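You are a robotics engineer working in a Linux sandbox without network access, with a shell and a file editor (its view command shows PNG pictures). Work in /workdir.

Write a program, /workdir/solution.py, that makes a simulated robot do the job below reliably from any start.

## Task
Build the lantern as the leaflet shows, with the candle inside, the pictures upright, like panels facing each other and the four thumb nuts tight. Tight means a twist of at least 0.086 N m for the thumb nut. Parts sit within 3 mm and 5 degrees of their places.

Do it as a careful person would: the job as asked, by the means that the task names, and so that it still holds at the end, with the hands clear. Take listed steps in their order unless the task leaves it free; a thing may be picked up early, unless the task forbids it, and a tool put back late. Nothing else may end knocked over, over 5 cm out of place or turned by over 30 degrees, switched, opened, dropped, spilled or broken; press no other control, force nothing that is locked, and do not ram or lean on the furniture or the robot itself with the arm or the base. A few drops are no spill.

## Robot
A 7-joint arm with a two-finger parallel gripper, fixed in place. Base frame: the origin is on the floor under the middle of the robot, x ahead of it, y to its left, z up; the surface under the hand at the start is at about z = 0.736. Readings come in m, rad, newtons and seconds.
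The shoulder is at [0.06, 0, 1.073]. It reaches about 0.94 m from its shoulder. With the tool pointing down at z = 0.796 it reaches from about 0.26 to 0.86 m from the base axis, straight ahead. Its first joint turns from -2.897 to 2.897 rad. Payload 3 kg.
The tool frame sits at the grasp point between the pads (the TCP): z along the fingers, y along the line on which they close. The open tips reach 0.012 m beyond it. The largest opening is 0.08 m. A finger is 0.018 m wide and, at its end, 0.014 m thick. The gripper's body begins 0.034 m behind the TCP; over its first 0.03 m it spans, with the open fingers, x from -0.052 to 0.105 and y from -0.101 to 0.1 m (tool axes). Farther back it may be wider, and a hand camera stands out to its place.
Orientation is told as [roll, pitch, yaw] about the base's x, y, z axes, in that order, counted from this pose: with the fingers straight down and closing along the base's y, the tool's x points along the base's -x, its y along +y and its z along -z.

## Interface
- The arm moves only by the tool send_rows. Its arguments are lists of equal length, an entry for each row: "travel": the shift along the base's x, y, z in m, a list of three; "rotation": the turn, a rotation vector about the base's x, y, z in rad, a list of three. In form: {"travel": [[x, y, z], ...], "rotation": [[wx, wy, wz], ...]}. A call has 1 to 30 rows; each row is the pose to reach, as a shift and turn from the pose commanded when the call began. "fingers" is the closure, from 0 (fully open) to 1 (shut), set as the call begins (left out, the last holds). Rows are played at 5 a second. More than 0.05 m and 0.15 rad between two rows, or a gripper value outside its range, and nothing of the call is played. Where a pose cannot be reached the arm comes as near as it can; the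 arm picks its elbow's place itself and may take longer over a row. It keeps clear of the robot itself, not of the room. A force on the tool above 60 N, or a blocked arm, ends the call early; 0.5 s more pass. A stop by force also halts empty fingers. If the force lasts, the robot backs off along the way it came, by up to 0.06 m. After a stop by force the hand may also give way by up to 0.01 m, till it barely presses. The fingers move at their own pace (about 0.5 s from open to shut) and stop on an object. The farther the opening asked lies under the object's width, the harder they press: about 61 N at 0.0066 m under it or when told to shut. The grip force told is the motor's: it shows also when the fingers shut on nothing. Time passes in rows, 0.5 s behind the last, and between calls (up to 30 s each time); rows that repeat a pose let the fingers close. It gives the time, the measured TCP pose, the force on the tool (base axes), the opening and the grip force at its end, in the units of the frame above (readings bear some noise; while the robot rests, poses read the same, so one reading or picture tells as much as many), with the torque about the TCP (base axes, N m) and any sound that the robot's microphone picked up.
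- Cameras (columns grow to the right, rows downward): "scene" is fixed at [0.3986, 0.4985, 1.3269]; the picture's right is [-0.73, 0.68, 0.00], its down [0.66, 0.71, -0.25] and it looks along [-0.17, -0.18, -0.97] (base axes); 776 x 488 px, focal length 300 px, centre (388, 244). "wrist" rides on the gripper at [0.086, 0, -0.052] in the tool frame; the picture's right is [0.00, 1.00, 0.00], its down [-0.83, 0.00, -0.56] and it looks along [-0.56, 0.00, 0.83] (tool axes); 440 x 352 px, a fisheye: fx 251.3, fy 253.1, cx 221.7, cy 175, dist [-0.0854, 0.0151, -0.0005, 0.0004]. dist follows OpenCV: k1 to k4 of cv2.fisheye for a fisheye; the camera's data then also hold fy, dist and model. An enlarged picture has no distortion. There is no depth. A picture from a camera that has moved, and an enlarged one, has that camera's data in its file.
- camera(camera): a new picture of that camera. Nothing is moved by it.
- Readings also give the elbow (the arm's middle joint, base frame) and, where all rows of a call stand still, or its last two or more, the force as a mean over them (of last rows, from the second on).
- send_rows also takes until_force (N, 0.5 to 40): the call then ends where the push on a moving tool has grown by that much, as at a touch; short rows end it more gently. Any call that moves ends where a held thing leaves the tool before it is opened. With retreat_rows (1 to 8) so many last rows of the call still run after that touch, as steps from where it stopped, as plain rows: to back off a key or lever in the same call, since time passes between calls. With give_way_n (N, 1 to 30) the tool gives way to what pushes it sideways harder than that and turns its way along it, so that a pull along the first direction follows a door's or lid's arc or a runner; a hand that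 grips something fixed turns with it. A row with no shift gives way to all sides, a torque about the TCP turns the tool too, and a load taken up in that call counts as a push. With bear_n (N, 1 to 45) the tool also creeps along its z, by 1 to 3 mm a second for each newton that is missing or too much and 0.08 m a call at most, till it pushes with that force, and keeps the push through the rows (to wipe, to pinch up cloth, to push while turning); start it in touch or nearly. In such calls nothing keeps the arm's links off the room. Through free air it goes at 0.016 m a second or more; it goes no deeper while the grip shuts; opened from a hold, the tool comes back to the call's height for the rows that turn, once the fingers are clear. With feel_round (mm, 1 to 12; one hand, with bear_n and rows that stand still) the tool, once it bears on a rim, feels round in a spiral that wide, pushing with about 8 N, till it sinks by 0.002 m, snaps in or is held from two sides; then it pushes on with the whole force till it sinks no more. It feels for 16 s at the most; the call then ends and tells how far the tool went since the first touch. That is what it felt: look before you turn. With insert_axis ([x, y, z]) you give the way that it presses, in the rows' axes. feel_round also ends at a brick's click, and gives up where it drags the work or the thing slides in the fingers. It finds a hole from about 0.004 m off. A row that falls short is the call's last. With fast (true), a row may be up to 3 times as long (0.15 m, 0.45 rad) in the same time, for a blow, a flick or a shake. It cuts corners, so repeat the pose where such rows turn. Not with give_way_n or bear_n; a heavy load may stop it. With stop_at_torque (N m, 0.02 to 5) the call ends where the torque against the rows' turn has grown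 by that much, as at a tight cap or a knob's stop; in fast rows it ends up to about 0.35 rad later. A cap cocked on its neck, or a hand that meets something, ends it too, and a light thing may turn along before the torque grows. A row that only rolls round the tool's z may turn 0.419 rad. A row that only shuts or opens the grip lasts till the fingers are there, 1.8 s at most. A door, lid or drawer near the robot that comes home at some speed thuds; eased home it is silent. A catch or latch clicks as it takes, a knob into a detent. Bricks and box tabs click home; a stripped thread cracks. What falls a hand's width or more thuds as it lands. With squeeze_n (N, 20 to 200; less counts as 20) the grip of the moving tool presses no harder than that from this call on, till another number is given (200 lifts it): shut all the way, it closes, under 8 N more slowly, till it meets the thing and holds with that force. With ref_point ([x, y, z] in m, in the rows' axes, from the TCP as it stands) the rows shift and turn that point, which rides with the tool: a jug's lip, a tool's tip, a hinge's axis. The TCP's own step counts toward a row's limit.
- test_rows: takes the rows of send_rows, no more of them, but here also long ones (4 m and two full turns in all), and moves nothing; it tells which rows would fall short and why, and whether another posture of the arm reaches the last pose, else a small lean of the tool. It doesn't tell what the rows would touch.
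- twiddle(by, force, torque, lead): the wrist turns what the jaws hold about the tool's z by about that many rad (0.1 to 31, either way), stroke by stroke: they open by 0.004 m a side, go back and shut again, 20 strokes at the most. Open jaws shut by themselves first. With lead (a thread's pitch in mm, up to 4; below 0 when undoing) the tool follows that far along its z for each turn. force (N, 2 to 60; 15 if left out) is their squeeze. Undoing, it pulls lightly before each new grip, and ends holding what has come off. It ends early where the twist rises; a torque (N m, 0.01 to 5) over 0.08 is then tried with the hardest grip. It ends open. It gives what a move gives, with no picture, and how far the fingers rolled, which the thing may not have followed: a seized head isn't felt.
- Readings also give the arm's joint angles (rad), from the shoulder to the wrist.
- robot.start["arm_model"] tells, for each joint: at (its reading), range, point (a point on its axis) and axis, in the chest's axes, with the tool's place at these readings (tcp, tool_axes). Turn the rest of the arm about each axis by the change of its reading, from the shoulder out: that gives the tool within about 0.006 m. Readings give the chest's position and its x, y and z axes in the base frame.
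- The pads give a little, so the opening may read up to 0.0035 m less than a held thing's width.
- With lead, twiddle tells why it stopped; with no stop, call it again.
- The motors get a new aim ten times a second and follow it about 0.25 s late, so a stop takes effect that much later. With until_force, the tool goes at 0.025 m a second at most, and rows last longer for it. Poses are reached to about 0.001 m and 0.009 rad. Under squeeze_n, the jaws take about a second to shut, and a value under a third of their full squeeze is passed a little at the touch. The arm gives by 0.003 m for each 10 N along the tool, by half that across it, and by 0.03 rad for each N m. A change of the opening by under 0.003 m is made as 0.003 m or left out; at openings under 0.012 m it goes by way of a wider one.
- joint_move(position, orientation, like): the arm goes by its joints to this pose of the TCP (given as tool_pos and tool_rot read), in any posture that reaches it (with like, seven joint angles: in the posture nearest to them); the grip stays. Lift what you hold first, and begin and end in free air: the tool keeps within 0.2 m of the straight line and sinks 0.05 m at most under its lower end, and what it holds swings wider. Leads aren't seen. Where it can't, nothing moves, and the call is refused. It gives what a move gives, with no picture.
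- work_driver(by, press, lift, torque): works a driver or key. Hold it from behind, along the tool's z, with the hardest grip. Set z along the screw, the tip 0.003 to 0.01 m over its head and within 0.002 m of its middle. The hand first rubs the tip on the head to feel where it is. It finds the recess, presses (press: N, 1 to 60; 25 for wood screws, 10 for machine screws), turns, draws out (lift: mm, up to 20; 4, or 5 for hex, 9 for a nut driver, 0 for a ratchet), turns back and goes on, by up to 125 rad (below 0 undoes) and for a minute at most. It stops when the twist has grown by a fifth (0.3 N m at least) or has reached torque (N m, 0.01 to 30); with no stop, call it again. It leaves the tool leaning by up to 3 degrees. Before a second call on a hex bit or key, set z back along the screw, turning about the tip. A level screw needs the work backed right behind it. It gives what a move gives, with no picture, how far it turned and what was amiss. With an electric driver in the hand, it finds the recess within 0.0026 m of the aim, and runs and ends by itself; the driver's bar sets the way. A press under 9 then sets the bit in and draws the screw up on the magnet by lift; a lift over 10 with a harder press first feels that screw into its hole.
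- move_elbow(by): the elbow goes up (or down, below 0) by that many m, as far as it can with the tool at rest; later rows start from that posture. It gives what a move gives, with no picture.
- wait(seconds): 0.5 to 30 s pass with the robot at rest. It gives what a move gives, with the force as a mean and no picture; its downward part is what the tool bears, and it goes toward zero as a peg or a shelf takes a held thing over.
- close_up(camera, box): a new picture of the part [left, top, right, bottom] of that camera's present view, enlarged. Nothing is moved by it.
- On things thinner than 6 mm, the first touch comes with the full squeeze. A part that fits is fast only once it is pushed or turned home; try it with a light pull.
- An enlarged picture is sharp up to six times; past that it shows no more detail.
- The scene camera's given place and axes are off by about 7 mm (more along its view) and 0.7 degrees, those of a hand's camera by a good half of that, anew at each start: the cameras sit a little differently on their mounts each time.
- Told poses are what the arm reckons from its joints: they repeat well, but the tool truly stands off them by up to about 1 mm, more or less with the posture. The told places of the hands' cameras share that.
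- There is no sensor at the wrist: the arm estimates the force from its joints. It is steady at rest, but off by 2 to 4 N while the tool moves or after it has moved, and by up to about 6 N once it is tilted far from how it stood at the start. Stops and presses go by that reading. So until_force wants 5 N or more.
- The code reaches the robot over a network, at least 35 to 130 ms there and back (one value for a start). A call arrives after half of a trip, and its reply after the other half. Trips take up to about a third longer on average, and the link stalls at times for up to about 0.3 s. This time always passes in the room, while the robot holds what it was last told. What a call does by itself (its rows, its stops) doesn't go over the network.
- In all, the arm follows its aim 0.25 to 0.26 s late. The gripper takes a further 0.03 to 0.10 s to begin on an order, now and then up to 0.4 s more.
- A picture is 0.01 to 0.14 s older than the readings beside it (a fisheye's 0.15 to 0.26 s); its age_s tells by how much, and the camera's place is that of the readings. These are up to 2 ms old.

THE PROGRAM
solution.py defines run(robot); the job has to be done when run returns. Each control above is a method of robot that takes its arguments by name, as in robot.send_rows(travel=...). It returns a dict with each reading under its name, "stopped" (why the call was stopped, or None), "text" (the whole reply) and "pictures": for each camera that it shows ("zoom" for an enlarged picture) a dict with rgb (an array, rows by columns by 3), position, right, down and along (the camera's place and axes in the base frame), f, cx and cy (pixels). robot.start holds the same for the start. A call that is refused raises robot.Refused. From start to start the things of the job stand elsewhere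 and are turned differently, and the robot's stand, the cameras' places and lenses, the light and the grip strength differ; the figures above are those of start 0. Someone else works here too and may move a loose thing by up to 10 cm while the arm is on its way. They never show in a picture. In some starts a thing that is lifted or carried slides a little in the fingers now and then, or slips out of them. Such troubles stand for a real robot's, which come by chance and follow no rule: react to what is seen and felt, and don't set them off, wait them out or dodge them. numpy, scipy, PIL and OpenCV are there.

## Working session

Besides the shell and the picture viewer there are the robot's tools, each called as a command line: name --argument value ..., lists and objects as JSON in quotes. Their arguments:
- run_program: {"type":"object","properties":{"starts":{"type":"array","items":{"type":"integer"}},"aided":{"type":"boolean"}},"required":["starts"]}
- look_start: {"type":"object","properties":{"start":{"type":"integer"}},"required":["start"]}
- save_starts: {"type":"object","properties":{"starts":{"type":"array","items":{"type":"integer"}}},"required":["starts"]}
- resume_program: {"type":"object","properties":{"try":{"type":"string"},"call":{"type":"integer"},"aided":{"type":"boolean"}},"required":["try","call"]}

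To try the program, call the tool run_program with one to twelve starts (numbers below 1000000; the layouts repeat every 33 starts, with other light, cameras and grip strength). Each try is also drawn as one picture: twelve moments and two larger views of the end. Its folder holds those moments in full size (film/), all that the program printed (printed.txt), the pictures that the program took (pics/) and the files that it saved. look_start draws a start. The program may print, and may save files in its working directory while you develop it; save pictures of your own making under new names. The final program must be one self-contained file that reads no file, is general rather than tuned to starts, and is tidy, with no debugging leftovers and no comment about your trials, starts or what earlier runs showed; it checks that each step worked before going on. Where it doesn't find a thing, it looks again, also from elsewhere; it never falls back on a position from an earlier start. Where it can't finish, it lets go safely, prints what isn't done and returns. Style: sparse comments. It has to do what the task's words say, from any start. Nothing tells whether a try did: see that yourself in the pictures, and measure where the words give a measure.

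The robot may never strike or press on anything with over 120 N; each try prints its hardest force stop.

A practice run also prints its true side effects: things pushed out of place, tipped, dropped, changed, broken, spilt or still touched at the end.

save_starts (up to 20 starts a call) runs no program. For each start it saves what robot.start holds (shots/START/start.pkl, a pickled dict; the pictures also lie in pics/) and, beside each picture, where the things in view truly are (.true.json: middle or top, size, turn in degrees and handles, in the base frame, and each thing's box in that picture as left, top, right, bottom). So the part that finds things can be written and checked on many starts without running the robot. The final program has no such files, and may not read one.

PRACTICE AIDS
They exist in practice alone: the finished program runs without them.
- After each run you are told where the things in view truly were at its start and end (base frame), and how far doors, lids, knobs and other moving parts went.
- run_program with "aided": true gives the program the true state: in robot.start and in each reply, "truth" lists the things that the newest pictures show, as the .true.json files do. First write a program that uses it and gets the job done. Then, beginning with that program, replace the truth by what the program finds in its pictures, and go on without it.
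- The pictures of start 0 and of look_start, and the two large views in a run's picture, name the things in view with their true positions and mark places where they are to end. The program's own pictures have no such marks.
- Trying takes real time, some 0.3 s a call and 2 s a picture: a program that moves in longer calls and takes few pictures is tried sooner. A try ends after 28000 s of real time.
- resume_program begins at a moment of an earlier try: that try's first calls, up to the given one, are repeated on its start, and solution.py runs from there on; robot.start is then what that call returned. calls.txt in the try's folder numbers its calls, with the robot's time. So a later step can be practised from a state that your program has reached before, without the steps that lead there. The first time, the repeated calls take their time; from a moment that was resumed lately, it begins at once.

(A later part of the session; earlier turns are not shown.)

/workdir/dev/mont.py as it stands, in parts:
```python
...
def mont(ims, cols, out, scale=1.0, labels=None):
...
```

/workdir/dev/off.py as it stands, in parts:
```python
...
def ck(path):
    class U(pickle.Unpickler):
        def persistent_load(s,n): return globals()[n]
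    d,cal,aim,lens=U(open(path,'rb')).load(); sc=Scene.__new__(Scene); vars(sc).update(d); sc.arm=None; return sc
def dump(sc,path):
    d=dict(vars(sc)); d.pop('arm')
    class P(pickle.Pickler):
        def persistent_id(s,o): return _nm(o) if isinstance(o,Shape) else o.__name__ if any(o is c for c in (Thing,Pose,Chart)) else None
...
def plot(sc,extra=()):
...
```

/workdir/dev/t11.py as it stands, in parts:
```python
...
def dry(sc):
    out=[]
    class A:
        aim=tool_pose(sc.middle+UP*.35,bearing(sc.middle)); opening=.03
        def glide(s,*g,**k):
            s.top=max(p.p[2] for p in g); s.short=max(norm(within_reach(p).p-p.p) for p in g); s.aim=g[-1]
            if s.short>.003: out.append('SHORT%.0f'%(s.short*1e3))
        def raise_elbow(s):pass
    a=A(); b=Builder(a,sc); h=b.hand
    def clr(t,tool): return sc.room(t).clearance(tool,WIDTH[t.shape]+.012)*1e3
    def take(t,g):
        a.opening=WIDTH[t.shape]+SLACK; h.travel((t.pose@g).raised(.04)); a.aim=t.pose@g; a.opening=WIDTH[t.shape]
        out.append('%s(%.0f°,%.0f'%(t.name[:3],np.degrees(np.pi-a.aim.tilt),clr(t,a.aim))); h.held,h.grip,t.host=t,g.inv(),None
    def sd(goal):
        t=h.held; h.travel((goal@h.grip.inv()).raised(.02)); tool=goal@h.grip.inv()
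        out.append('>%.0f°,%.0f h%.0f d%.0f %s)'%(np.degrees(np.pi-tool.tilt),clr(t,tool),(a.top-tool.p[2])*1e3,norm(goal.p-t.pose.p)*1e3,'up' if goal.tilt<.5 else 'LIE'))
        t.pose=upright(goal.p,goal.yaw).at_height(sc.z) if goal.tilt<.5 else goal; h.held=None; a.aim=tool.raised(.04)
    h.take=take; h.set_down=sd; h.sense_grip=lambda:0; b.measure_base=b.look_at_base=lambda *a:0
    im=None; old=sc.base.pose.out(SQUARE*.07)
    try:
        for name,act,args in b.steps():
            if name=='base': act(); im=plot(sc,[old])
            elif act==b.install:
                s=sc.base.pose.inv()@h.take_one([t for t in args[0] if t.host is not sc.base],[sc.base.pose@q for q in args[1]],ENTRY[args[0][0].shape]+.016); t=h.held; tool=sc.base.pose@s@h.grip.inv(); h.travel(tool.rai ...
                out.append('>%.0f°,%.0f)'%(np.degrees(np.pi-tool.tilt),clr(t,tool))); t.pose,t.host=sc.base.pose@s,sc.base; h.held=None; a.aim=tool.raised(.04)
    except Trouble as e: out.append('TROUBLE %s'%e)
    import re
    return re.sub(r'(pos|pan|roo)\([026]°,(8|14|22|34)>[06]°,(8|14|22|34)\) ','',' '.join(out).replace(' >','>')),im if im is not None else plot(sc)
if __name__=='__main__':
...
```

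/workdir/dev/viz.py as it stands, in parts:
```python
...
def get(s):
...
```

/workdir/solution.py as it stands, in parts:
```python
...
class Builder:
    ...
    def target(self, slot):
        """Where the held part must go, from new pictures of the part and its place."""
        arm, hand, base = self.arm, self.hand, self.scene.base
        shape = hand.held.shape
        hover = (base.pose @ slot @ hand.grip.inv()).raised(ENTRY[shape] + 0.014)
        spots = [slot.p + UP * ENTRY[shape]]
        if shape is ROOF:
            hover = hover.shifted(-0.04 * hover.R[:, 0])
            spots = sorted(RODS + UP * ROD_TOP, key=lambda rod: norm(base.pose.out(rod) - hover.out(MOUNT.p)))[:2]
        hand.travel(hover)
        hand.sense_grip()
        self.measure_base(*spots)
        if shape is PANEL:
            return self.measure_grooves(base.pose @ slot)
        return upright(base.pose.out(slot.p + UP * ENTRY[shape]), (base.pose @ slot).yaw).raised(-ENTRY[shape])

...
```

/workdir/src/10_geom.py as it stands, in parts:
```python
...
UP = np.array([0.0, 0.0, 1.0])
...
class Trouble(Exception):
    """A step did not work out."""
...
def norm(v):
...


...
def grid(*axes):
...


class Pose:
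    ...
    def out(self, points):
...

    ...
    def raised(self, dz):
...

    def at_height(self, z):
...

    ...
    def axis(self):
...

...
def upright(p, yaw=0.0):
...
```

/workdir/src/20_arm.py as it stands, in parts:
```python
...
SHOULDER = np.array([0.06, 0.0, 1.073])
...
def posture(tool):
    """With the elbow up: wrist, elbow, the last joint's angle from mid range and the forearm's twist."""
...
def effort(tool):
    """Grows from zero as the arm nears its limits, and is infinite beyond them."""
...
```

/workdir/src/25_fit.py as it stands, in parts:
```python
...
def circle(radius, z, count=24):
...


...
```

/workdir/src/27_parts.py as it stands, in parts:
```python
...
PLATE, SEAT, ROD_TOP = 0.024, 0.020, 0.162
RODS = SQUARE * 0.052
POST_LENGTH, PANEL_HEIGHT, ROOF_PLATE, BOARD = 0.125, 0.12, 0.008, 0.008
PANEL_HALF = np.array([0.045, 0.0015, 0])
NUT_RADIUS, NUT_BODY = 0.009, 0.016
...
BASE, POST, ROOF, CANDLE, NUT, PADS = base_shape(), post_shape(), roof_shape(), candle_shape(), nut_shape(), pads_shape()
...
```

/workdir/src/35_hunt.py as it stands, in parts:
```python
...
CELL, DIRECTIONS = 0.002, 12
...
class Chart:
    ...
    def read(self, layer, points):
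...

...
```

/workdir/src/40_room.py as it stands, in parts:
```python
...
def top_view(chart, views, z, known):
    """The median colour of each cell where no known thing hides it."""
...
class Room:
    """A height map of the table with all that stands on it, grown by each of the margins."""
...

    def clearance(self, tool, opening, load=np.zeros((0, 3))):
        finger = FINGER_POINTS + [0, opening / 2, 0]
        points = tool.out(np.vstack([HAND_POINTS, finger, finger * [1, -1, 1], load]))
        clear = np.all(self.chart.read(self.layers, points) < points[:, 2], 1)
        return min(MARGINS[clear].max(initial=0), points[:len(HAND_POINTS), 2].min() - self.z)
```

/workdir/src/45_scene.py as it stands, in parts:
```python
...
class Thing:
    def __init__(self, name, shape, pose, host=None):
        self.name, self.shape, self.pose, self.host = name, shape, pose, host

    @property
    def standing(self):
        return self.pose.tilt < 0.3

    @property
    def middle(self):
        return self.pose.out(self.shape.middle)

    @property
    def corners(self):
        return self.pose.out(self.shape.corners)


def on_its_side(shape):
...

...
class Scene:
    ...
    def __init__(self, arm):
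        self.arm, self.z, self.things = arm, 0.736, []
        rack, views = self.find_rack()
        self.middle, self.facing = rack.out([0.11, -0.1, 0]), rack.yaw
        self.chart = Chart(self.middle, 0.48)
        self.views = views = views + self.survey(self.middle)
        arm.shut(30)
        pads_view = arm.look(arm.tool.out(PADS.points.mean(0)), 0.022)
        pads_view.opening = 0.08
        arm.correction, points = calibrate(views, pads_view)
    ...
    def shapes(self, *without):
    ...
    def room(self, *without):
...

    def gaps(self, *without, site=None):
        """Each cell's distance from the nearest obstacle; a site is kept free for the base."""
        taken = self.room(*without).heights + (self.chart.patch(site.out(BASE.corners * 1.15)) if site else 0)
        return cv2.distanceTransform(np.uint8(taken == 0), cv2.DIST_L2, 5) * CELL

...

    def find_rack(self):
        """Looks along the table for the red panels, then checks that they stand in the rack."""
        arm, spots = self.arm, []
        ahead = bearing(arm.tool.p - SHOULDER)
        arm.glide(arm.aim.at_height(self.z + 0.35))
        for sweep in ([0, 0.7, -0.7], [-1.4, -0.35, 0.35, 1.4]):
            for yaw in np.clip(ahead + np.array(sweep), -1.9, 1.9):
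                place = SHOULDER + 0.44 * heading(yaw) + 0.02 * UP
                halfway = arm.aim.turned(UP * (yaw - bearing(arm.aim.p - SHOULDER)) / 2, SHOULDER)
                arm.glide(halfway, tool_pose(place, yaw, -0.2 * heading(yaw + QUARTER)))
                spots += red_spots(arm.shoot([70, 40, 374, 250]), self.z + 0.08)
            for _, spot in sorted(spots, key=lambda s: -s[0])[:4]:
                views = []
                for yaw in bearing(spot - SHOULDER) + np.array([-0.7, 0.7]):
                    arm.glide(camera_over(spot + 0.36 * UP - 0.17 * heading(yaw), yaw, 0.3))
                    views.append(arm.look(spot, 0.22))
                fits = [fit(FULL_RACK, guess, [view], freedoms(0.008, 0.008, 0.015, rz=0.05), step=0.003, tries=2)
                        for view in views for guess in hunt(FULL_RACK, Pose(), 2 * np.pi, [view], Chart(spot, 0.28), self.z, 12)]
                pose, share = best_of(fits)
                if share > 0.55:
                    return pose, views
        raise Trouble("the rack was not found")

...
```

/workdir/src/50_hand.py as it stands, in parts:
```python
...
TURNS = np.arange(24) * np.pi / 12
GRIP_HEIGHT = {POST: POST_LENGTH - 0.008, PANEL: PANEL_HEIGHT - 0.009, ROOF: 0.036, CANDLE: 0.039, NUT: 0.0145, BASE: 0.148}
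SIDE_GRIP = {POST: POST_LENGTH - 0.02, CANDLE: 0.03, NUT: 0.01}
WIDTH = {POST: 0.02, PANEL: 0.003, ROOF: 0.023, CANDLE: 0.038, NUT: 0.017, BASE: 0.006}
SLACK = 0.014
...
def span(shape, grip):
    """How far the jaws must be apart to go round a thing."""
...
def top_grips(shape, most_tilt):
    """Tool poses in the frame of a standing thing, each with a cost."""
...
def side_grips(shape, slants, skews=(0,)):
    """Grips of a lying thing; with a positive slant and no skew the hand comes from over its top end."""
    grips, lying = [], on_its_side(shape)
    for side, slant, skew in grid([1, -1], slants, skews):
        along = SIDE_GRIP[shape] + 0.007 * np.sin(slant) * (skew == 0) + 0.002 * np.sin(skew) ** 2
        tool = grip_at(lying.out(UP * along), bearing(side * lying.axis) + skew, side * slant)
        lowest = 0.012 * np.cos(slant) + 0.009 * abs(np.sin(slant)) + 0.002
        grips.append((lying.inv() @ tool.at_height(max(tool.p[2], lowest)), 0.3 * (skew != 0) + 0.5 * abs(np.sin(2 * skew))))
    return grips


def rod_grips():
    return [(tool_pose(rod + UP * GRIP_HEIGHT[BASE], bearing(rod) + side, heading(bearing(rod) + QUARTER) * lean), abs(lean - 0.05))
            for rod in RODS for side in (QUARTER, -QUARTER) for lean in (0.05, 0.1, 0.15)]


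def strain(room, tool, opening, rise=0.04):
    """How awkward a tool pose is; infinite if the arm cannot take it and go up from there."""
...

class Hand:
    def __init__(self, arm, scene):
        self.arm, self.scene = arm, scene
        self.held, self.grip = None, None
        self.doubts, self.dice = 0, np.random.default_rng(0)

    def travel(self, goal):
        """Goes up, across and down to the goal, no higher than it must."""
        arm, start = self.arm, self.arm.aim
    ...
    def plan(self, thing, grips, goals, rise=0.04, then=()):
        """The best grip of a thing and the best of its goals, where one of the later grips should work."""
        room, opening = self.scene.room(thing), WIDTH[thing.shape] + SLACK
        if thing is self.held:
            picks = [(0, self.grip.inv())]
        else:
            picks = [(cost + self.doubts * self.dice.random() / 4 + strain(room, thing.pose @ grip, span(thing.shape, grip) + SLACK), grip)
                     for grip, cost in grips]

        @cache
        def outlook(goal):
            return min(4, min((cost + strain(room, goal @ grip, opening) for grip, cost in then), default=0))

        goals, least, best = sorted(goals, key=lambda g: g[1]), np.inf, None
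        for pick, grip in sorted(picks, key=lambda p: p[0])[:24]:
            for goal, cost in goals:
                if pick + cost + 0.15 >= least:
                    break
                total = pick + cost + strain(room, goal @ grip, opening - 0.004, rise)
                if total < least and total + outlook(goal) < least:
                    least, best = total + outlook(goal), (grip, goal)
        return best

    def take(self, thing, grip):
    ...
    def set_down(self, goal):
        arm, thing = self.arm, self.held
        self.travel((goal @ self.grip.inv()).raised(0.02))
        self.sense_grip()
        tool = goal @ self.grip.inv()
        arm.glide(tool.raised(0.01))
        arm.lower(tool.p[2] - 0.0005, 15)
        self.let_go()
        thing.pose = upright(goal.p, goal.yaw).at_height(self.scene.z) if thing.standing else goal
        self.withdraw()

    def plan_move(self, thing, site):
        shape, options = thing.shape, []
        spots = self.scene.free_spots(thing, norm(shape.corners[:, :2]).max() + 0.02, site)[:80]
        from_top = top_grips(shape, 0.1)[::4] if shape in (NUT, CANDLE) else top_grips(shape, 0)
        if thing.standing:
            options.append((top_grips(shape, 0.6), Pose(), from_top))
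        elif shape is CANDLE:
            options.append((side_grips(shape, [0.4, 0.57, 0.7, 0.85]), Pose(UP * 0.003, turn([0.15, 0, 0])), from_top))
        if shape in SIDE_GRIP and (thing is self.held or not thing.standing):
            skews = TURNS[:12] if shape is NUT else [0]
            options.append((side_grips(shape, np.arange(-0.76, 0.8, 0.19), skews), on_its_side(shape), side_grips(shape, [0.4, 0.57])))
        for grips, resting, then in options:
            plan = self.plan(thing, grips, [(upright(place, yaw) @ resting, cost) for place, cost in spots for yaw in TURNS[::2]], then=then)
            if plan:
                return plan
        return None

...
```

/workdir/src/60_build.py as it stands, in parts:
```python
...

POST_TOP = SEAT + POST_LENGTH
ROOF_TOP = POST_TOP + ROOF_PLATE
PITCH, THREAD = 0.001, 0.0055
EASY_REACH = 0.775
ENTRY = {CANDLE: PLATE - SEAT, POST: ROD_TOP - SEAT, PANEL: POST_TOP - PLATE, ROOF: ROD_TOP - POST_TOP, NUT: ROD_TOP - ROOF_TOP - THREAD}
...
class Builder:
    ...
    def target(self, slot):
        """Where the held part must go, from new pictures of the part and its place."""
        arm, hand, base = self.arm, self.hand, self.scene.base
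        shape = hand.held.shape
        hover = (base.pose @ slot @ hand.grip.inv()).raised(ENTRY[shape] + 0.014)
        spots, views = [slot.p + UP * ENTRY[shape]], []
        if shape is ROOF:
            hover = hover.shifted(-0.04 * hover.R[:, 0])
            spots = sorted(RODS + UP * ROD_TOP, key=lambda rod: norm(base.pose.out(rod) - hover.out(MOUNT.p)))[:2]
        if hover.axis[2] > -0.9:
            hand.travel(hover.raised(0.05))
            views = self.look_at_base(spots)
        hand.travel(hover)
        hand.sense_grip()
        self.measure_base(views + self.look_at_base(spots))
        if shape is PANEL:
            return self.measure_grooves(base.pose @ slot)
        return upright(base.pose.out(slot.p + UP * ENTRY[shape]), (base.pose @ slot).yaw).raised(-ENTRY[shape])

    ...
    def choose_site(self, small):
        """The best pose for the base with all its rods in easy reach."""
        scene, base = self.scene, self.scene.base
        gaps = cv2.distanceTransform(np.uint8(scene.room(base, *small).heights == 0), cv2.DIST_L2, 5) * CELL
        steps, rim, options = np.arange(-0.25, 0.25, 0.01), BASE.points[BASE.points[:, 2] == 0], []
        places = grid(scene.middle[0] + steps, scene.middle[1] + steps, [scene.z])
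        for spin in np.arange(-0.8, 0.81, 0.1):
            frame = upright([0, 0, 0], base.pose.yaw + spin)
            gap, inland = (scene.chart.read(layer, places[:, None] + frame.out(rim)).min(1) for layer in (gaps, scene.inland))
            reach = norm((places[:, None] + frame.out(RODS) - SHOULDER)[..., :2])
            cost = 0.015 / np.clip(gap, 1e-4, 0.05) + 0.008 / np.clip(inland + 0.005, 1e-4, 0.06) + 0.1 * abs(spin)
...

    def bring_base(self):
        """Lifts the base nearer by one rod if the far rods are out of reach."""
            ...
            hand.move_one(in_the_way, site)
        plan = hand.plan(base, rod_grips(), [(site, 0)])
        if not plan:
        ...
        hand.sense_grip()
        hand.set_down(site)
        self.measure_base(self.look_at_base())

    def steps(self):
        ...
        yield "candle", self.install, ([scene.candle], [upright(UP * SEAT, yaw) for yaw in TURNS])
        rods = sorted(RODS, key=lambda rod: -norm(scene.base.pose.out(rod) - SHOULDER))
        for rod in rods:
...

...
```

```bash
cd /workdir/dev; cat viz.py ld.py | head -70; python3 - <<'E'
import re
s=open('off.py').read()
s=s.replace("sc.arm=None; return sc","sc.arm=None\n    for t in sc.things:\n        if not hasattr(t,'host'): t.host=sc.rack if t.name in('post','panel') else None\n    return sc")
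open('off.py','w').write(s)
E
time python3 t11.py
```

```text
from ld import *
def draw(v,items,g=1.4,edges=False,others=()):
    im=bgr(v,g)
    if edges:
        c,r=np.rint(v.edges[0]).astype(int).T; im[r,c]=(255,160,0)
    for sh,po in items:
        t=Trace(sh,po,v,others)
        if not len(t.points): continue
        t.place(po,freedoms(x=1),np.zeros(3)); d=t.misses()[1]
        for u,e in zip(t.pixels,d): cv2.circle(im,tuple(np.rint(u*16).astype(int)),16,(0,255,0) if e<1.5 else (255,0,255),-1,cv2.LINE_AA,4)
    return im
def setcal(V,c):
    for v in V: v.eye=v.told@c
S=[0,1,3,5,9,13,16,20,21,25,26,30]
def P(t): return upright(t['centre'][:2]+[t['foot_top_z'][0]],np.radians(t['yaw']))
def get(s):
    L,V=load(f'010_start{s}'); p,R,pts=pickle.load(open(f'/workdir/runs/010_start{s}/cal.pkl','rb')); setcal(V,Pose(p,R)); T=L['truth']
    red=tru(T,'red')[0]; z=tru(T,'base')[0]['foot_top_z'][0]
    K=upright(red['centre'][:2]+[z],np.radians(red['yaw']))@Pose([-.035,.0687,0])
    return L,V,T,K,pts
import sys,glob,pickle,time,os
sys.path.insert(0,'/workdir/dev')
from mont import mont
for _f in sorted(glob.glob('/workdir/src/*.py')): exec(compile(open(_f).read(),_f,'exec'))
np.set_printoptions(suppress=True,linewidth=160,precision=4)
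def load(run):
    L=pickle.load(open((run if run.startswith('/') else f'/workdir/runs/{run}')+'/log.pkl','rb'))
    V=[]
    for p in L['views']:
        if 'jpg' in p: p['rgb']=cv2.imdecode(p['jpg'],1)
        v=View(p,Pose(*L['cal']) if 'cal' in L else Pose()); v.tag=p['tag']; v.opening=p['opening']; v.meta=p; V.append(v)
    return L,V
def tru(T,n): return [x for x in T if n in x['name']]
def bgr(v,g=1.0): return cv2.convertScaleAbs(v.rgb[...,::-1].copy(),alpha=g)
def mm(v): return np.round(np.array(v)*1e3,1).tolist()
0 5 can(0°,22>0°,14) pan(2°,4>0°,22) nut(33°,34>57°,4) nut(0°,2>90°,4) nut(0°,4>90°,4) nut(11°,2>11°,22 h195 d239 LIE) nut(0°,8>90°,4)
1 13 SHORT18 can(11°,14>11°,22 h110 d249 up) can(0°,22>0°,14) pan(2°,4>0°,22) nut(11°,8>11°,34 h35 d117 LIE) nut(33°,34>57°,4) nut(0°,4>90°,4) nut(0°,2>0°,8 h136 d113 LIE) nut(0°,8>90°,4) nut(11°,8>11°,14 h95 d100 LIE) nut(22°,14>68°,4)
3 9 can(17°,14>17°,14 h180 d260 up) can(0°,14>0°,14) pan(2°,4>0°,22) nut(33°,4>57°,0) nut(22°,14>22°,28 h134 d191 LIE) nut(11°,22>79°,8) nut(11°,4>11°,34 h75 d132 LIE) nut(11°,34>79°,8) TROUBLE there is no way to move the nut
5 7 can(0°,34>0°,14) pan(2°,4>0°,22) nut(44°,19>46°,4) nut(11°,8>79°,8) nut(11°,8>11°,22 h165 d151 LIE) nut(11°,14>79°,8) nut(0°,34>0°,22 h36 d116 LIE) nut(11°,34>79°,8)
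9 10 can(0°,14>0°,14 h150 d476 up) bas(3°,34>3°,34 h25 d124 up) can(0°,14>0°,14) pan(2°,4>0°,22) nut(22°,14>22°,14 h34 d103 LIE) nut(33°,6>57°,4) nut(0°,8>90°,4) nut(11°,8>11°,22 h35 d115 LIE) nut(11°,22>79°,8) TROUBLE there is no way to move the nut
13 27 can(0°,22>0°,34 h20 d23 up) nut(11°,8>11°,8 h135 d249 LIE) nut(11°,8>11°,8 h95 d297 LIE) nut(11°,14>11°,4 h115 d163 LIE) nut(0°,8>0°,8 h56 d332 LIE) bas(3°,34>3°,34 h25 d150 up) can(0°,22>0°,14) pan(2°,4>0°,22) pan(2°,22 SHORT4>0°,22) nut(33°,6>57°,4) nut(11°,2>79°,8) nut(44°,8>46°,4) nut(33°,4>33°,14 h113 d126 LIE) nut(44°,14>46°,4)
16 9 nut(11°,14>11°,14 h135 d95 LIE) bas(9°,34>9°,34 h65 d171 up) can(0°,2>0°,14) pan(2°,4>0°,22) nut(22°,4>22°,22 h184 d229 LIE) nut(22°,22>22°,22 h34 d20 LIE) nut(11°,22>11°,22 h20 d0 LIE) nut(11°,22>11°,22 h20 d0 LIE) nut(11°,22>11°,22 h20 d0 LIE) TROUBLE there is no way to fit the nut
20 20 can(0°,8>0°,14 h180 d270 up) nut(11°,14>11°,22 h65 d295 LIE) nut(11°,4>11°,14 h105 d438 LIE) nut(11°,8>11°,8 h75 d240 LIE) bas(3°,34>3°,34 h25 d150 up) can(0°,14>0°,14) pan(2°,4>0°,22) nut(33°,14>33°,22 h33 d141 LIE) nut(22°,22>68°,2) nut(33°,8>57°,4) nut(11°,22>79°,8) nut(22°,8>22°,22 h174 d290 LIE) nut(11°,14>79°,8)
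21 10 can(0°,34>0°,14) pan(2°,4>0°,22) nut(44°,14>44°,19 h33 d96 LIE) nut(33°,2>57°,4) nut(0°,4>0°,22 h126 d154 LIE) nut(11°,34>79°,8) nut(0°,8>0°,22 h36 d56 LIE) nut(11°,8>79°,8) TROUBLE there is no way to move the nut
25 8 can(0°,34>0°,14) pan(2°,4>0°,22) nut(11°,2>11°,8 h135 d66 LIE) nut(11°,22>79°,8) nut(22°,4>22°,4 h154 d148 LIE) nut(11°,22>11°,14 h95 d62 LIE) nut(11°,14>79°,8) TROUBLE there is no way to move the nut
26 13 nut(0°,22>0°,14 h36 d62 LIE) bas(3°,34>3°,34 h25 d100 up) can(0°,22>0°,14) pan(2°,4>0°,22) nut(11°,8>11°,34 h165 d213 LIE) nut(0°,22>0°,34 h36 d11 LIE) nut(0°,34>0°,34 h20 d0 LIE) nut(0°,34>0°,34 h20 d0 LIE) nut(0°,34>0°,34 h20 d0 LIE) TROUBLE there is no way to fit the nut
30 24 can(6°,34>6°,22 h30 d114 up) nut(11°,14>11°,8 h95 d242 LIE) nut(22°,4>22°,8 h124 d57 LIE) bas(9°,34>9°,34 h35 d219 up) can(6°,22>6°,4) pan(2°,4>0°,22) pan(34°,4>34°,14 h140 d135 up) pan(11°,14 SHORT7>11°,14) pan(2°,4>0°,22) nut(22°,8>22°,8 h34 d74 LIE) nut(11°,22>11°,22 h95 d24 LIE) nut(0°,14>0°,22 h116 d64 LIE) nut(22°,14>68°,2) nut(11°,4>11°,14 h125 d131 LIE) nut(11°,22>79°,8) TROUBLE there is no way to move the nut
real	2m35.146s
user	2m28.914s
sys	0m2.882s
```

```bash
cd /workdir/dev; cat > t12.py <<'E'
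from t11 import *
ims=[]
for s in sys.argv[1:]:
    sc=ck(f'/workdir/scenes/{s}.pkl'); i0=plot(sc); o,im=dry(sc); ims+= [i0,plot(sc,[n.pose.out([[0,0,0],[0,0,.05]]) for n in sc.nuts if not n.host])]
mont(ims,4,'/workdir/v/a.png',1,[s for s in sys.argv[1:] for _ in 'ab'])
E
python3 t12.py 3 9 21 25 16 30
```

```text
(no output)
```

View /workdir/v/a.png

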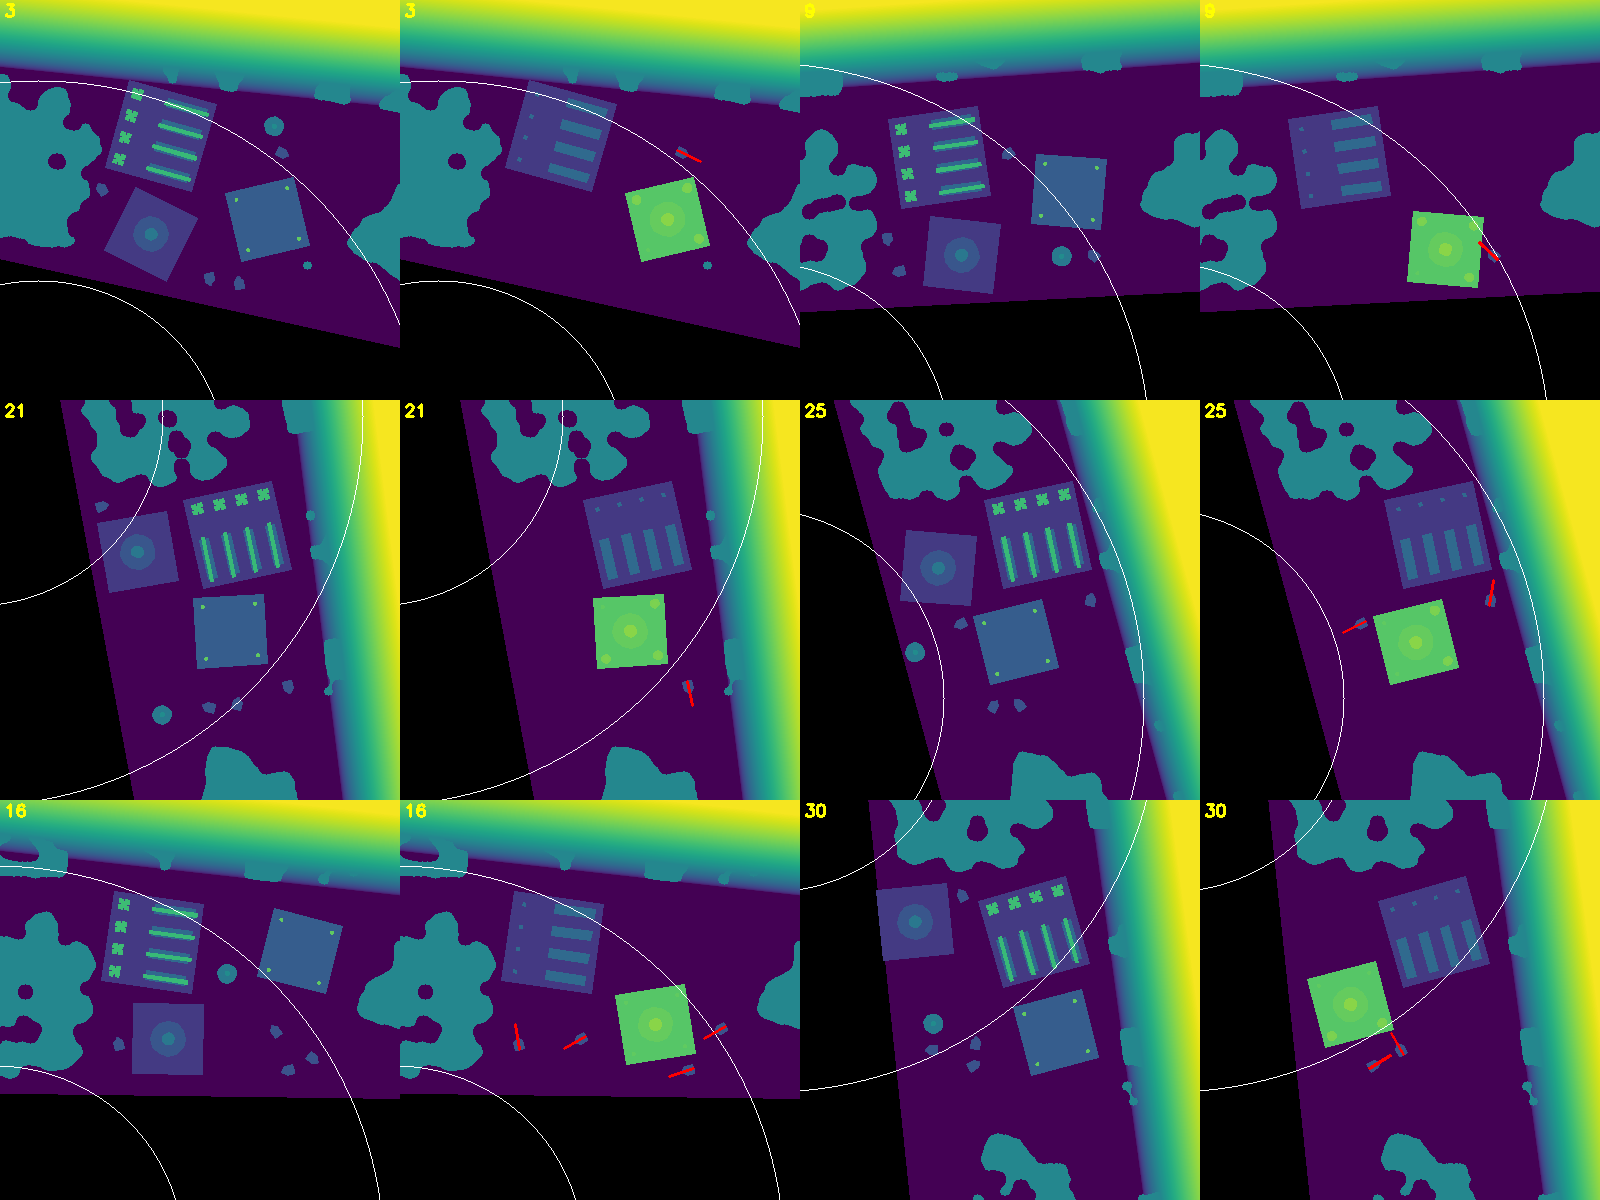

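```bash
cd /workdir; cp -r src /tmp/src_bak1; python3 - <<'E'
import re
def sub(path,a,b):
    s=open(path).read(); assert s.count(a)==1,(path,a,s.count(a)); open(path,'w').write(s.replace(a,b))
def cut(path,a,b,new):
    s=open(path).read(); i=s.index(a); j=s.index(b,i) if b else len(s); open(path,'w').write(s[:i]+new+s[j:])
sub('src/27_parts.py',"PANEL_HALF = ","POST_TOP = SEAT + POST_LENGTH\nROOF_TOP = POST_TOP + ROOF_PLATE\nPANEL_HALF = ")
sub('src/60_build.py',"POST_TOP = SEAT + POST_LENGTH\nROOF_TOP = POST_TOP + ROOF_PLATE\n","")
sub('src/45_scene.py',"self.arm, self.z, self.things = arm, 0.736, []","self.arm, self.z, self.things, self.site = arm, 0.736, [], None")
cut('src/45_scene.py',"    def gaps(self","    def find_rack",'''    def later_room(self, *without):
        """The room with the finished lantern on its site."""
        lantern = ROOF, (self.site or self.base.pose).raised(POST_TOP)
        return Room(self.chart, self.z, self.fixed, self.shapes(self.base, self.roof, *without) + [lantern])

    def free_spots(self, thing):
        """Open places on the table, each with a cost."""
        steps, radius = np.arange(-0.28, 0.29, 0.02), norm(thing.shape.corners[:, :2]).max() + 0.02
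        places = grid(self.middle[0] + steps, self.middle[1] + steps, [self.z])
        gap = self.chart.read(np.minimum(self.room(thing).gaps, self.later_room(thing).gaps), places)
        inland = self.chart.read(self.inland, places)
        cost = 0.02 / np.clip(gap, 0.01, 0.07) + 0.04 / np.clip(inland, 0.01, 0.12) + 2 * norm(places - thing.middle)
        cost += 8 * np.maximum(0, norm((places - SHOULDER)[:, :2]) - 0.72)
        cost += 8 * np.maximum(0, 0.2 - norm(places - (self.site or self.base.pose).p))
        order = [i for i in np.argsort(cost) if min(gap[i], inland[i]) > radius][:80]
        return [(places[i], cost[i] - cost[order[0]]) for i in order]

    def ledges(self):
        """Places on the fitted roof where a nut can be stood."""
        return [(place, 0) for place in self.roof.pose.out(circle(0.053, ROOF_PLATE + 0.001, 4)) if self.roof.host]

''')
sub('src/40_room.py',"    def clearance(",'''    @property
    def gaps(self):
        return cv2.distanceTransform(np.uint8(self.heights == 0), cv2.DIST_L2, 5) * CELL

    def clearance(''')
sub('src/50_hand.py',"NUT: 0.01}","NUT: 0.0125}")
sub('src/50_hand.py'," * (skew == 0) + 0.002 * np.sin(skew) ** 2"," * (skew == 0)")
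sub('src/50_hand.py','def rod_grips():','''def any_grips(thing):
    if thing.standing:
        return top_grips(thing.shape, 0.6)
    return side_grips(thing.shape, SLANTS, TURNS[:12] if thing.shape is NUT else [0])


def rod_grips():''')
sub('src/50_hand.py',"GRIP_HEIGHT = {","SLANTS = np.arange(-4, 5) * 0.19\nGRIP_HEIGHT = {")
sub('src/50_hand.py','class Hand:','''def least_strain(room, shape, pose, grips):
    return min(cost + strain(room, pose @ grip, span(shape, grip) + SLACK) for grip, cost in grips)


class Hand:''')
cut('src/50_hand.py',"        @cache\n","        goals, least","""        later = self.scene.later_room(thing) if then else None
        outlook = cache(lambda goal: min(5, least_strain(later, thing.shape, goal, then)) if then else 0)
""")
sub('src/50_hand.py',"for grip, cost in grips]\n\n        later","for grip, cost in grips]\n        later")
sub('src/50_hand.py',"        thing.pose = upright(goal.p, goal.yaw).at_height(self.scene.z) if thing.standing else goal\n","        thing.pose = goal\n")
cut('src/50_hand.py',"    def plan_move",None,'''    def plan_standing(self, thing):
        shape = thing.shape
        spots = self.scene.ledges() if shape is NUT and not thing.standing else self.scene.free_spots(thing)
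        grips = any_grips(thing) if thing.standing else side_grips(shape, SLANTS[4:])
        then = top_grips(shape, 0.1)[::4] if shape in (NUT, CANDLE) else top_grips(shape, 0)
        return self.plan(thing, grips, [(upright(place, yaw), cost) for place, cost in spots for yaw in TURNS], then=then)

    def plan_lying(self, thing):
        if thing.standing and thing is not self.held:
            return None
        lying = on_its_side(thing.shape)
        goals = [(upright(place, yaw) @ lying, cost) for place, cost in self.scene.free_spots(thing) for yaw in TURNS[::2]]
        return self.plan(thing, any_grips(thing), goals, then=side_grips(thing.shape, SLANTS[6:8]))

    def move_one(self, things):
        """Stands one of these things in the open or else lays it there, and tells whether it could."""
        for planner, thing in itertools.product([self.plan_standing, self.plan_lying], [self.held] if self.held else things):
            plan = planner(thing)
            if plan:
                self.take(thing, plan[0])
                self.set_down(plan[1])
                return True
        return False

    def take_one(self, things, goals, rise):
        """Takes one of some like things in a grip that suits one of the goals, and tells which goal."""
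        for _ in range(5):
            for thing in [self.held] if self.held else things:
                plan = thing.standing and self.plan(thing, top_grips(thing.shape, 0.4), [(goal, 0) for goal in goals], rise)
                if plan:
                    self.take(thing, plan[0])
                    return plan[1]
            if things[0].shape not in SIDE_GRIP or not self.move_one(things):
                break
        raise Trouble(f"there is no way to take a {things[0].name}")


''')
cut('src/60_build.py',"        if hover.axis[2] > -0.9:","        hand.travel(hover)\n","")
sub('src/60_build.py',"spots, views = [slot.p + UP * ENTRY[shape]], []","spots = [slot.p + UP * ENTRY[shape]]")
sub('src/60_build.py',"views + self.look_at_base","self.look_at_base")
sub('src/60_build.py',"gaps = cv2.distanceTransform(np.uint8(scene.room(base, *small).heights == 0), cv2.DIST_L2, 5) * CELL","gaps = scene.room(base, *small).gaps")
cut('src/60_build.py',"    def bring_base","        plan = hand.plan(base",'''    def make_room(self, things):
        """Moves small things away that would be hard to take beside the lantern."""
        waiting = list(things)
        for _ in things:
            waiting = [thing for thing in waiting if thing is self.hand.held or self.hemmed_in(thing)]
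            if not waiting or not self.hand.move_one(waiting):
                return

    def hemmed_in(self, thing):
        scene = self.scene
        gone = scene.posts + scene.panels + [scene.candle] if thing.shape is NUT else []
        return least_strain(scene.later_room(thing, *gone), thing.shape, thing.pose, any_grips(thing)) > 1.3

    def bring_base(self):
        """Lifts the base nearer by one rod if the far rods are out of reach."""
        scene, hand, base = self.scene, self.hand, self.scene.base
        if hand.held is not base:
            if norm((base.pose.out(RODS) - SHOULDER)[:, :2]).max() < EASY_REACH + 0.005:
                return
            small = [scene.candle] + scene.nuts
            scene.site = self.choose_site(small)
            self.make_room(small)
        site = scene.site
''')
sub('src/60_build.py',"        hand.set_down(site)\n","        hand.set_down(site)\n        scene.site = None\n")
sub('src/60_build.py',"        rods = sorted(RODS, key=lambda rod: -norm(scene","        yield \"nuts\", self.make_room, (scene.nuts,)\n        rods = sorted(RODS, key=lambda rod: -norm(scene")
sub('dev/off.py',"sc.arm=None\n","sc.arm=None; sc.site=None\n")
sub('dev/t11.py',"t.pose=upright(goal.p,goal.yaw).at_height(sc.z) if goal.tilt<.5 else goal;","t.pose=goal;")
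sub('dev/t11.py',"            elif act==b.install:","            elif act==b.make_room: act(*args); out.append('|')\n            elif act==b.install:")
sub('dev/t11.py',r"(pos|pan|roo)\([026]°,(8|14|22|34)>[06]°,(8|14|22|34)\) ",r"(pos|pan|roo|nut)\([026]°,(4|8|14|22|34)>[06]°,(8|14|22|34)\) ?")
sub('dev/t11.py',"t.name[:3],","t.name[:3] if t.shape is not NUT or t.standing else 'n%d'%sc.nuts.index(t),")
E
cd dev; python3 t11.py 0 1 3 5 9 13 & python3 t11.py 16 20 21 25 26 30; wait
```

```text
0 10 can(0°,22>0°,14) | n0(44°,19>46°,2 h30 d249 up) n3(0°,4>90°,4 h30 d232 up) n1(11°,8>11°,22 h125 d184 LIE) n1(33°,22>57°,4 h30 d240 up) n2(11°,2>11°,34 h195 d280 LIE) n2(0°,8>90°,4 h40 d231 up) 
1 12 SHORT18 can(11°,14>11°,22 h110 d252 up) can(0°,22>0°,14) n1(0°,8>0°,14 h126 d118 LIE) | n0(0°,4>90°,4 h30 d263 up) n1(22°,14>68°,2 h50 d230 up) n2(0°,4>90°,4 h40 d251 up) n3(0°,8>0°,34 h196 d301 LIE) n3(0°,4>90°,4 h40 d226 up) 
3 11 can(17°,14>17°,22 h180 d352 up) can(0°,14>0°,14) | n0(22°,8>68°,4 h30 d203 up) n1(22°,8>22°,28 h134 d191 LIE) n1(33°,14>57°,4 h30 d270 up) n2(22°,4>22°,28 h64 d105 LIE) n2(11°,22>79°,4 h40 d294 up) TROUBLE there is no way to take a nut
5 10 can(0°,34>0°,14) n1(0°,4>0°,34 h126 d182 LIE) | n0(33°,22>57°,4 h50 d359 up) n1(11°,22>79°,4 h30 d237 up) n2(44°,14>46°,4 h30 d263 up) n3(11°,34>11°,22 h35 d47 LIE) n3(11°,34>79°,4 h40 d239 up) 
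9 19 can(0°,14>0°,14 h150 d476 up) n2(11°,14>11°,22 h125 d36 LIE) bas(3°,34>3°,34 h25 d124 up) can(0°,14>0°,14) | n2(22°,8>68°,4 h30 d194 up) nut(0°,2>0°,8) n0(22°,14>22°,22 h34 d90 LIE) n0(22°,22>68°,4 h30 d260 up) nut(0°,2>0°,8) n1(0°,8>0°,22 h126 d219 LIE) n1(33°,22>57°,4 h30 d266 up) nut(0°,2>0°,8) n3(11°,8>11°,22 h35 d115 LIE) n3(33°,22>57°,4 h30 d255 up) nut(0°,2>0°,8)
13 38 can(0°,22>0°,34 h20 d50 up) n0(11°,14>11°,8 h65 d282 LIE) n1(11°,8>11°,14 h125 d123 LIE) n2(11°,22>11°,8 h95 d287 LIE) n3(22°,14>22°,8 h64 d157 LIE) bas(3°,34>3°,34 h25 d150 up) can(0°,34>0°,14) | pan(2°,22 SHORT4>0°,22) n0(33°,22>57°,2 h30 d340 up) n1(33°,8>57°,2 h30 d177 up) n2(44°,14>46°,4 h30 d342 up) n3(33°,4>33°,22 h113 d134 LIE) n3(44°,8>46°,4 h30 d237 up) 
16 23 can(0°,14>0°,8 h150 d320 up) n2(11°,14>11°,22 h35 d124 LIE) n3(0°,22>0°,14 h36 d11 LIE) bas(9°,34>9°,34 h25 d171 up) can(0°,8>0°,14) | n0(22°,8>68°,4 h60 d221 up) n2(22°,28>68°,4 h50 d261 up) n3(22°,14>68°,4 h50 d210 up) n1(11°,22>11°,22 h35 d68 LIE) n1(33°,14>57°,4 h30 d257 up) 
20 38 can(0°,8>0°,14 h60 d359 up) n0(11°,14>11°,8 h65 d276 LIE) n1(0°,8>0°,8 h36 d408 LIE) n3(0°,14>0°,8 h156 d173 LIE) bas(3°,34>3°,34 h35 d150 up) can(0°,14>0°,14) | n0(44°,8>46°,4 h30 d309 up) n1(44°,19>46°,4 h30 d369 up) n3(0°,14>0°,34 h126 d258 LIE) n3(33°,14>57°,4 h30 d281 up) TROUBLE there is no way to take a nut
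21 11 can(0°,34>0°,14) | n1(44°,14>44°,19 h33 d96 LIE) n1(33°,8>57°,4 h30 d278 up) n2(0°,4>0°,22 h126 d154 LIE) n2(11°,34>79°,4 h30 d208 up) n3(0°,8>0°,34 h36 d76 LIE) n3(22°,28>68°,4 h50 d275 up) TROUBLE there is no way to take a nut
25 14 can(0°,34>0°,14) n0(0°,4>0°,22 h126 d54 LIE) n1(11°,14>11°,22 h125 d106 LIE) n2(11°,4>11°,22 h175 d347 LIE) | n0(0°,14>90°,4 h50 d273 up) n1(11°,14>79°,4 h60 d256 up) n2(22°,22>68°,4 h30 d248 up) TROUBLE there is no way to take a nut
26 19 n0(0°,8>0°,14 h126 d138 LIE) n2(0°,4>0°,8 h126 d286 LIE) bas(3°,34>3°,34 h25 d100 up) can(0°,22>0°,14) | n0(22°,8>68°,2 h30 d179 up) n2(44°,19>46°,4 h30 d388 up) n3(0°,4>90°,4 h40 d214 up) n1(22°,14>22°,22 h134 d172 LIE) n1(33°,14>57°,4 h30 d276 up) 
30 30 can(6°,22>6°,22 h30 d114 up) n0(22°,8>22°,8 h64 d430 LIE) n2(11°,22>11°,22 h35 d42 LIE) n3(11°,34>11°,8 h95 d207 LIE) n3(22°,14>22°,14 h20 d0 LIE) bas(9°,34>9°,34 h25 d219 up) can(6°,22>6°,4) | TROUBLE there is no way to take a panel
```

```bash
cd /workdir/dev; cat > t13.py <<'E'
from t11 import *
for s in sys.argv[1:]:
    sc=ck(f'/workdir/scenes/{s}.pkl'); o,im=dry(sc)
    for t in sc.nuts+sc.panels:
        if t.host is sc.base or (t.shape is NUT and not sc.roof.host): continue
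        room=sc.room(t); r=[]
        for g,c in any_grips(t):
            tool=t.pose@g; r.append((effort(tool),effort(tool.raised(.04)),room.clearance(tool,span(t.shape,g)+SLACK),norm(posture(tool)[0]-SHOULDER),np.pi-tool.tilt))
        r=np.array(r); ok=np.isfinite(r[:,0]); cl=r[:,2]>0
        print(s,t.name,'dist %.3f'%norm((t.middle-SHOULDER)[:2]),len(r),'reach',ok.sum(),'clear',cl.sum(),'both',(ok&cl).sum(),'min stretch clear',r[cl][np.argsort(r[cl,3])[:2]].tolist())
E
python3 t13.py 3 21 25 & python3 t13.py 20 30; wait; python3 -c "
from ld import *
mont([cv2.imread(f'/workdir/shots/{s}/pics/000_scene.png') for s in (3,21,25,30)],2,'/workdir/v/a.png',1,['3','21','25','30'])"
```

```text
3 nut dist 0.802 216 reach 48 clear 17 both 0 min stretch clear [[inf, inf, 0.008, 0.7453386882229052, 0.18999999999999995], [inf, inf, 0.004, 0.7522796300624083, 0.3799999999999999]]
21 nut dist 0.832 216 reach 26 clear 9 both 0 min stretch clear [[inf, inf, 0.008, 0.754207043033024, 0.0], [inf, inf, 0.008, 0.754207043033024, 1.4901161193847656e-08]]
25 nut dist 0.701 216 reach 130 clear 0 both 0 min stretch clear []
20 nut dist 0.798 216 reach 49 clear 0 both 0 min stretch clear []
30 panel dist 0.698 26 reach 20 clear 4 both 2 min stretch clear [[0.0, 0.0, 0.004, 0.5229624767117659, 0.6010606240199983], [inf, inf, 0.004, 0.5229624767117659, 0.6010606240199983]]
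30 panel dist 0.719 26 reach 19 clear 26 both 19 min stretch clear [[0.046768561442997125, inf, 0.002, 0.5483985128943578, 0.6024319093029371], [inf, 0.0, 0.002, 0.5483985128943578, 0.6024319093029371]]
30 panel dist 0.768 26 reach 16 clear 26 both 16 min stretch clear [[0.0, 0.0, 0.004, 0.6132518384346651, 0.6076328613135908], [inf, inf, 0.004, 0.6132518384346652, 0.6076328613135908]]
```

View /workdir/v/a.png

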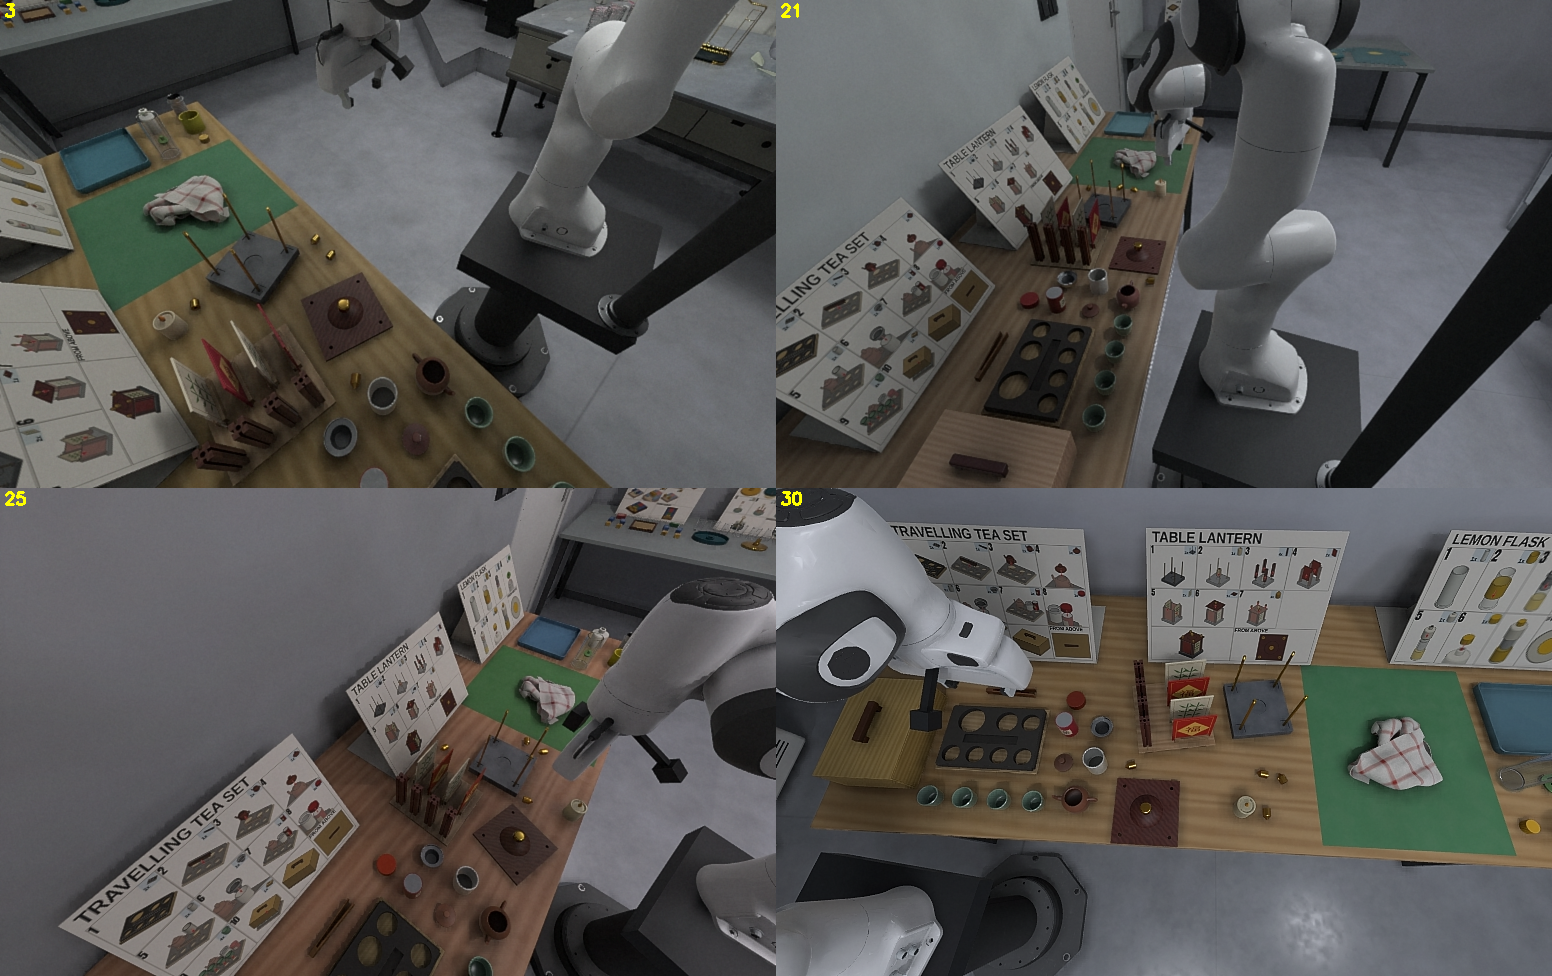

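```bash
cd /workdir/dev; cat > t14.py <<'E'
from off import *
ims=[]
for s in (25,21,20):
    sc=ck(f'/workdir/scenes/{s}.pkl'); L,V,T,K,pts=get(s)
    tv=np.nan_to_num(top_view(sc.chart,V[3:-1],sc.z+.006,sc.shapes()))
    im=cv2.convertScaleAbs(tv[...,::-1].copy(),alpha=1.5)
    for m,c in ((sc.fixed>0,(0,0,255)),(np.isclose(sc.fixed,.06),(255,0,0))):
        cs,_=cv2.findContours(np.uint8(m),cv2.RETR_LIST,cv2.CHAIN_APPROX_NONE); cv2.drawContours(im,cs,-1,c,1)
    ims.append(cv2.resize(im[::-1][70:-70,70:-70],None,fx=1.55,fy=1.55))
    print([(t['name'],t['centre'],t.get('size')) for t in T if 'leaf' in t['name']])
mont(ims,3,'/workdir/v/a.png',1,['25','21','20'])
E
python3 t14.py
```

```text
[]
[]
[]
```

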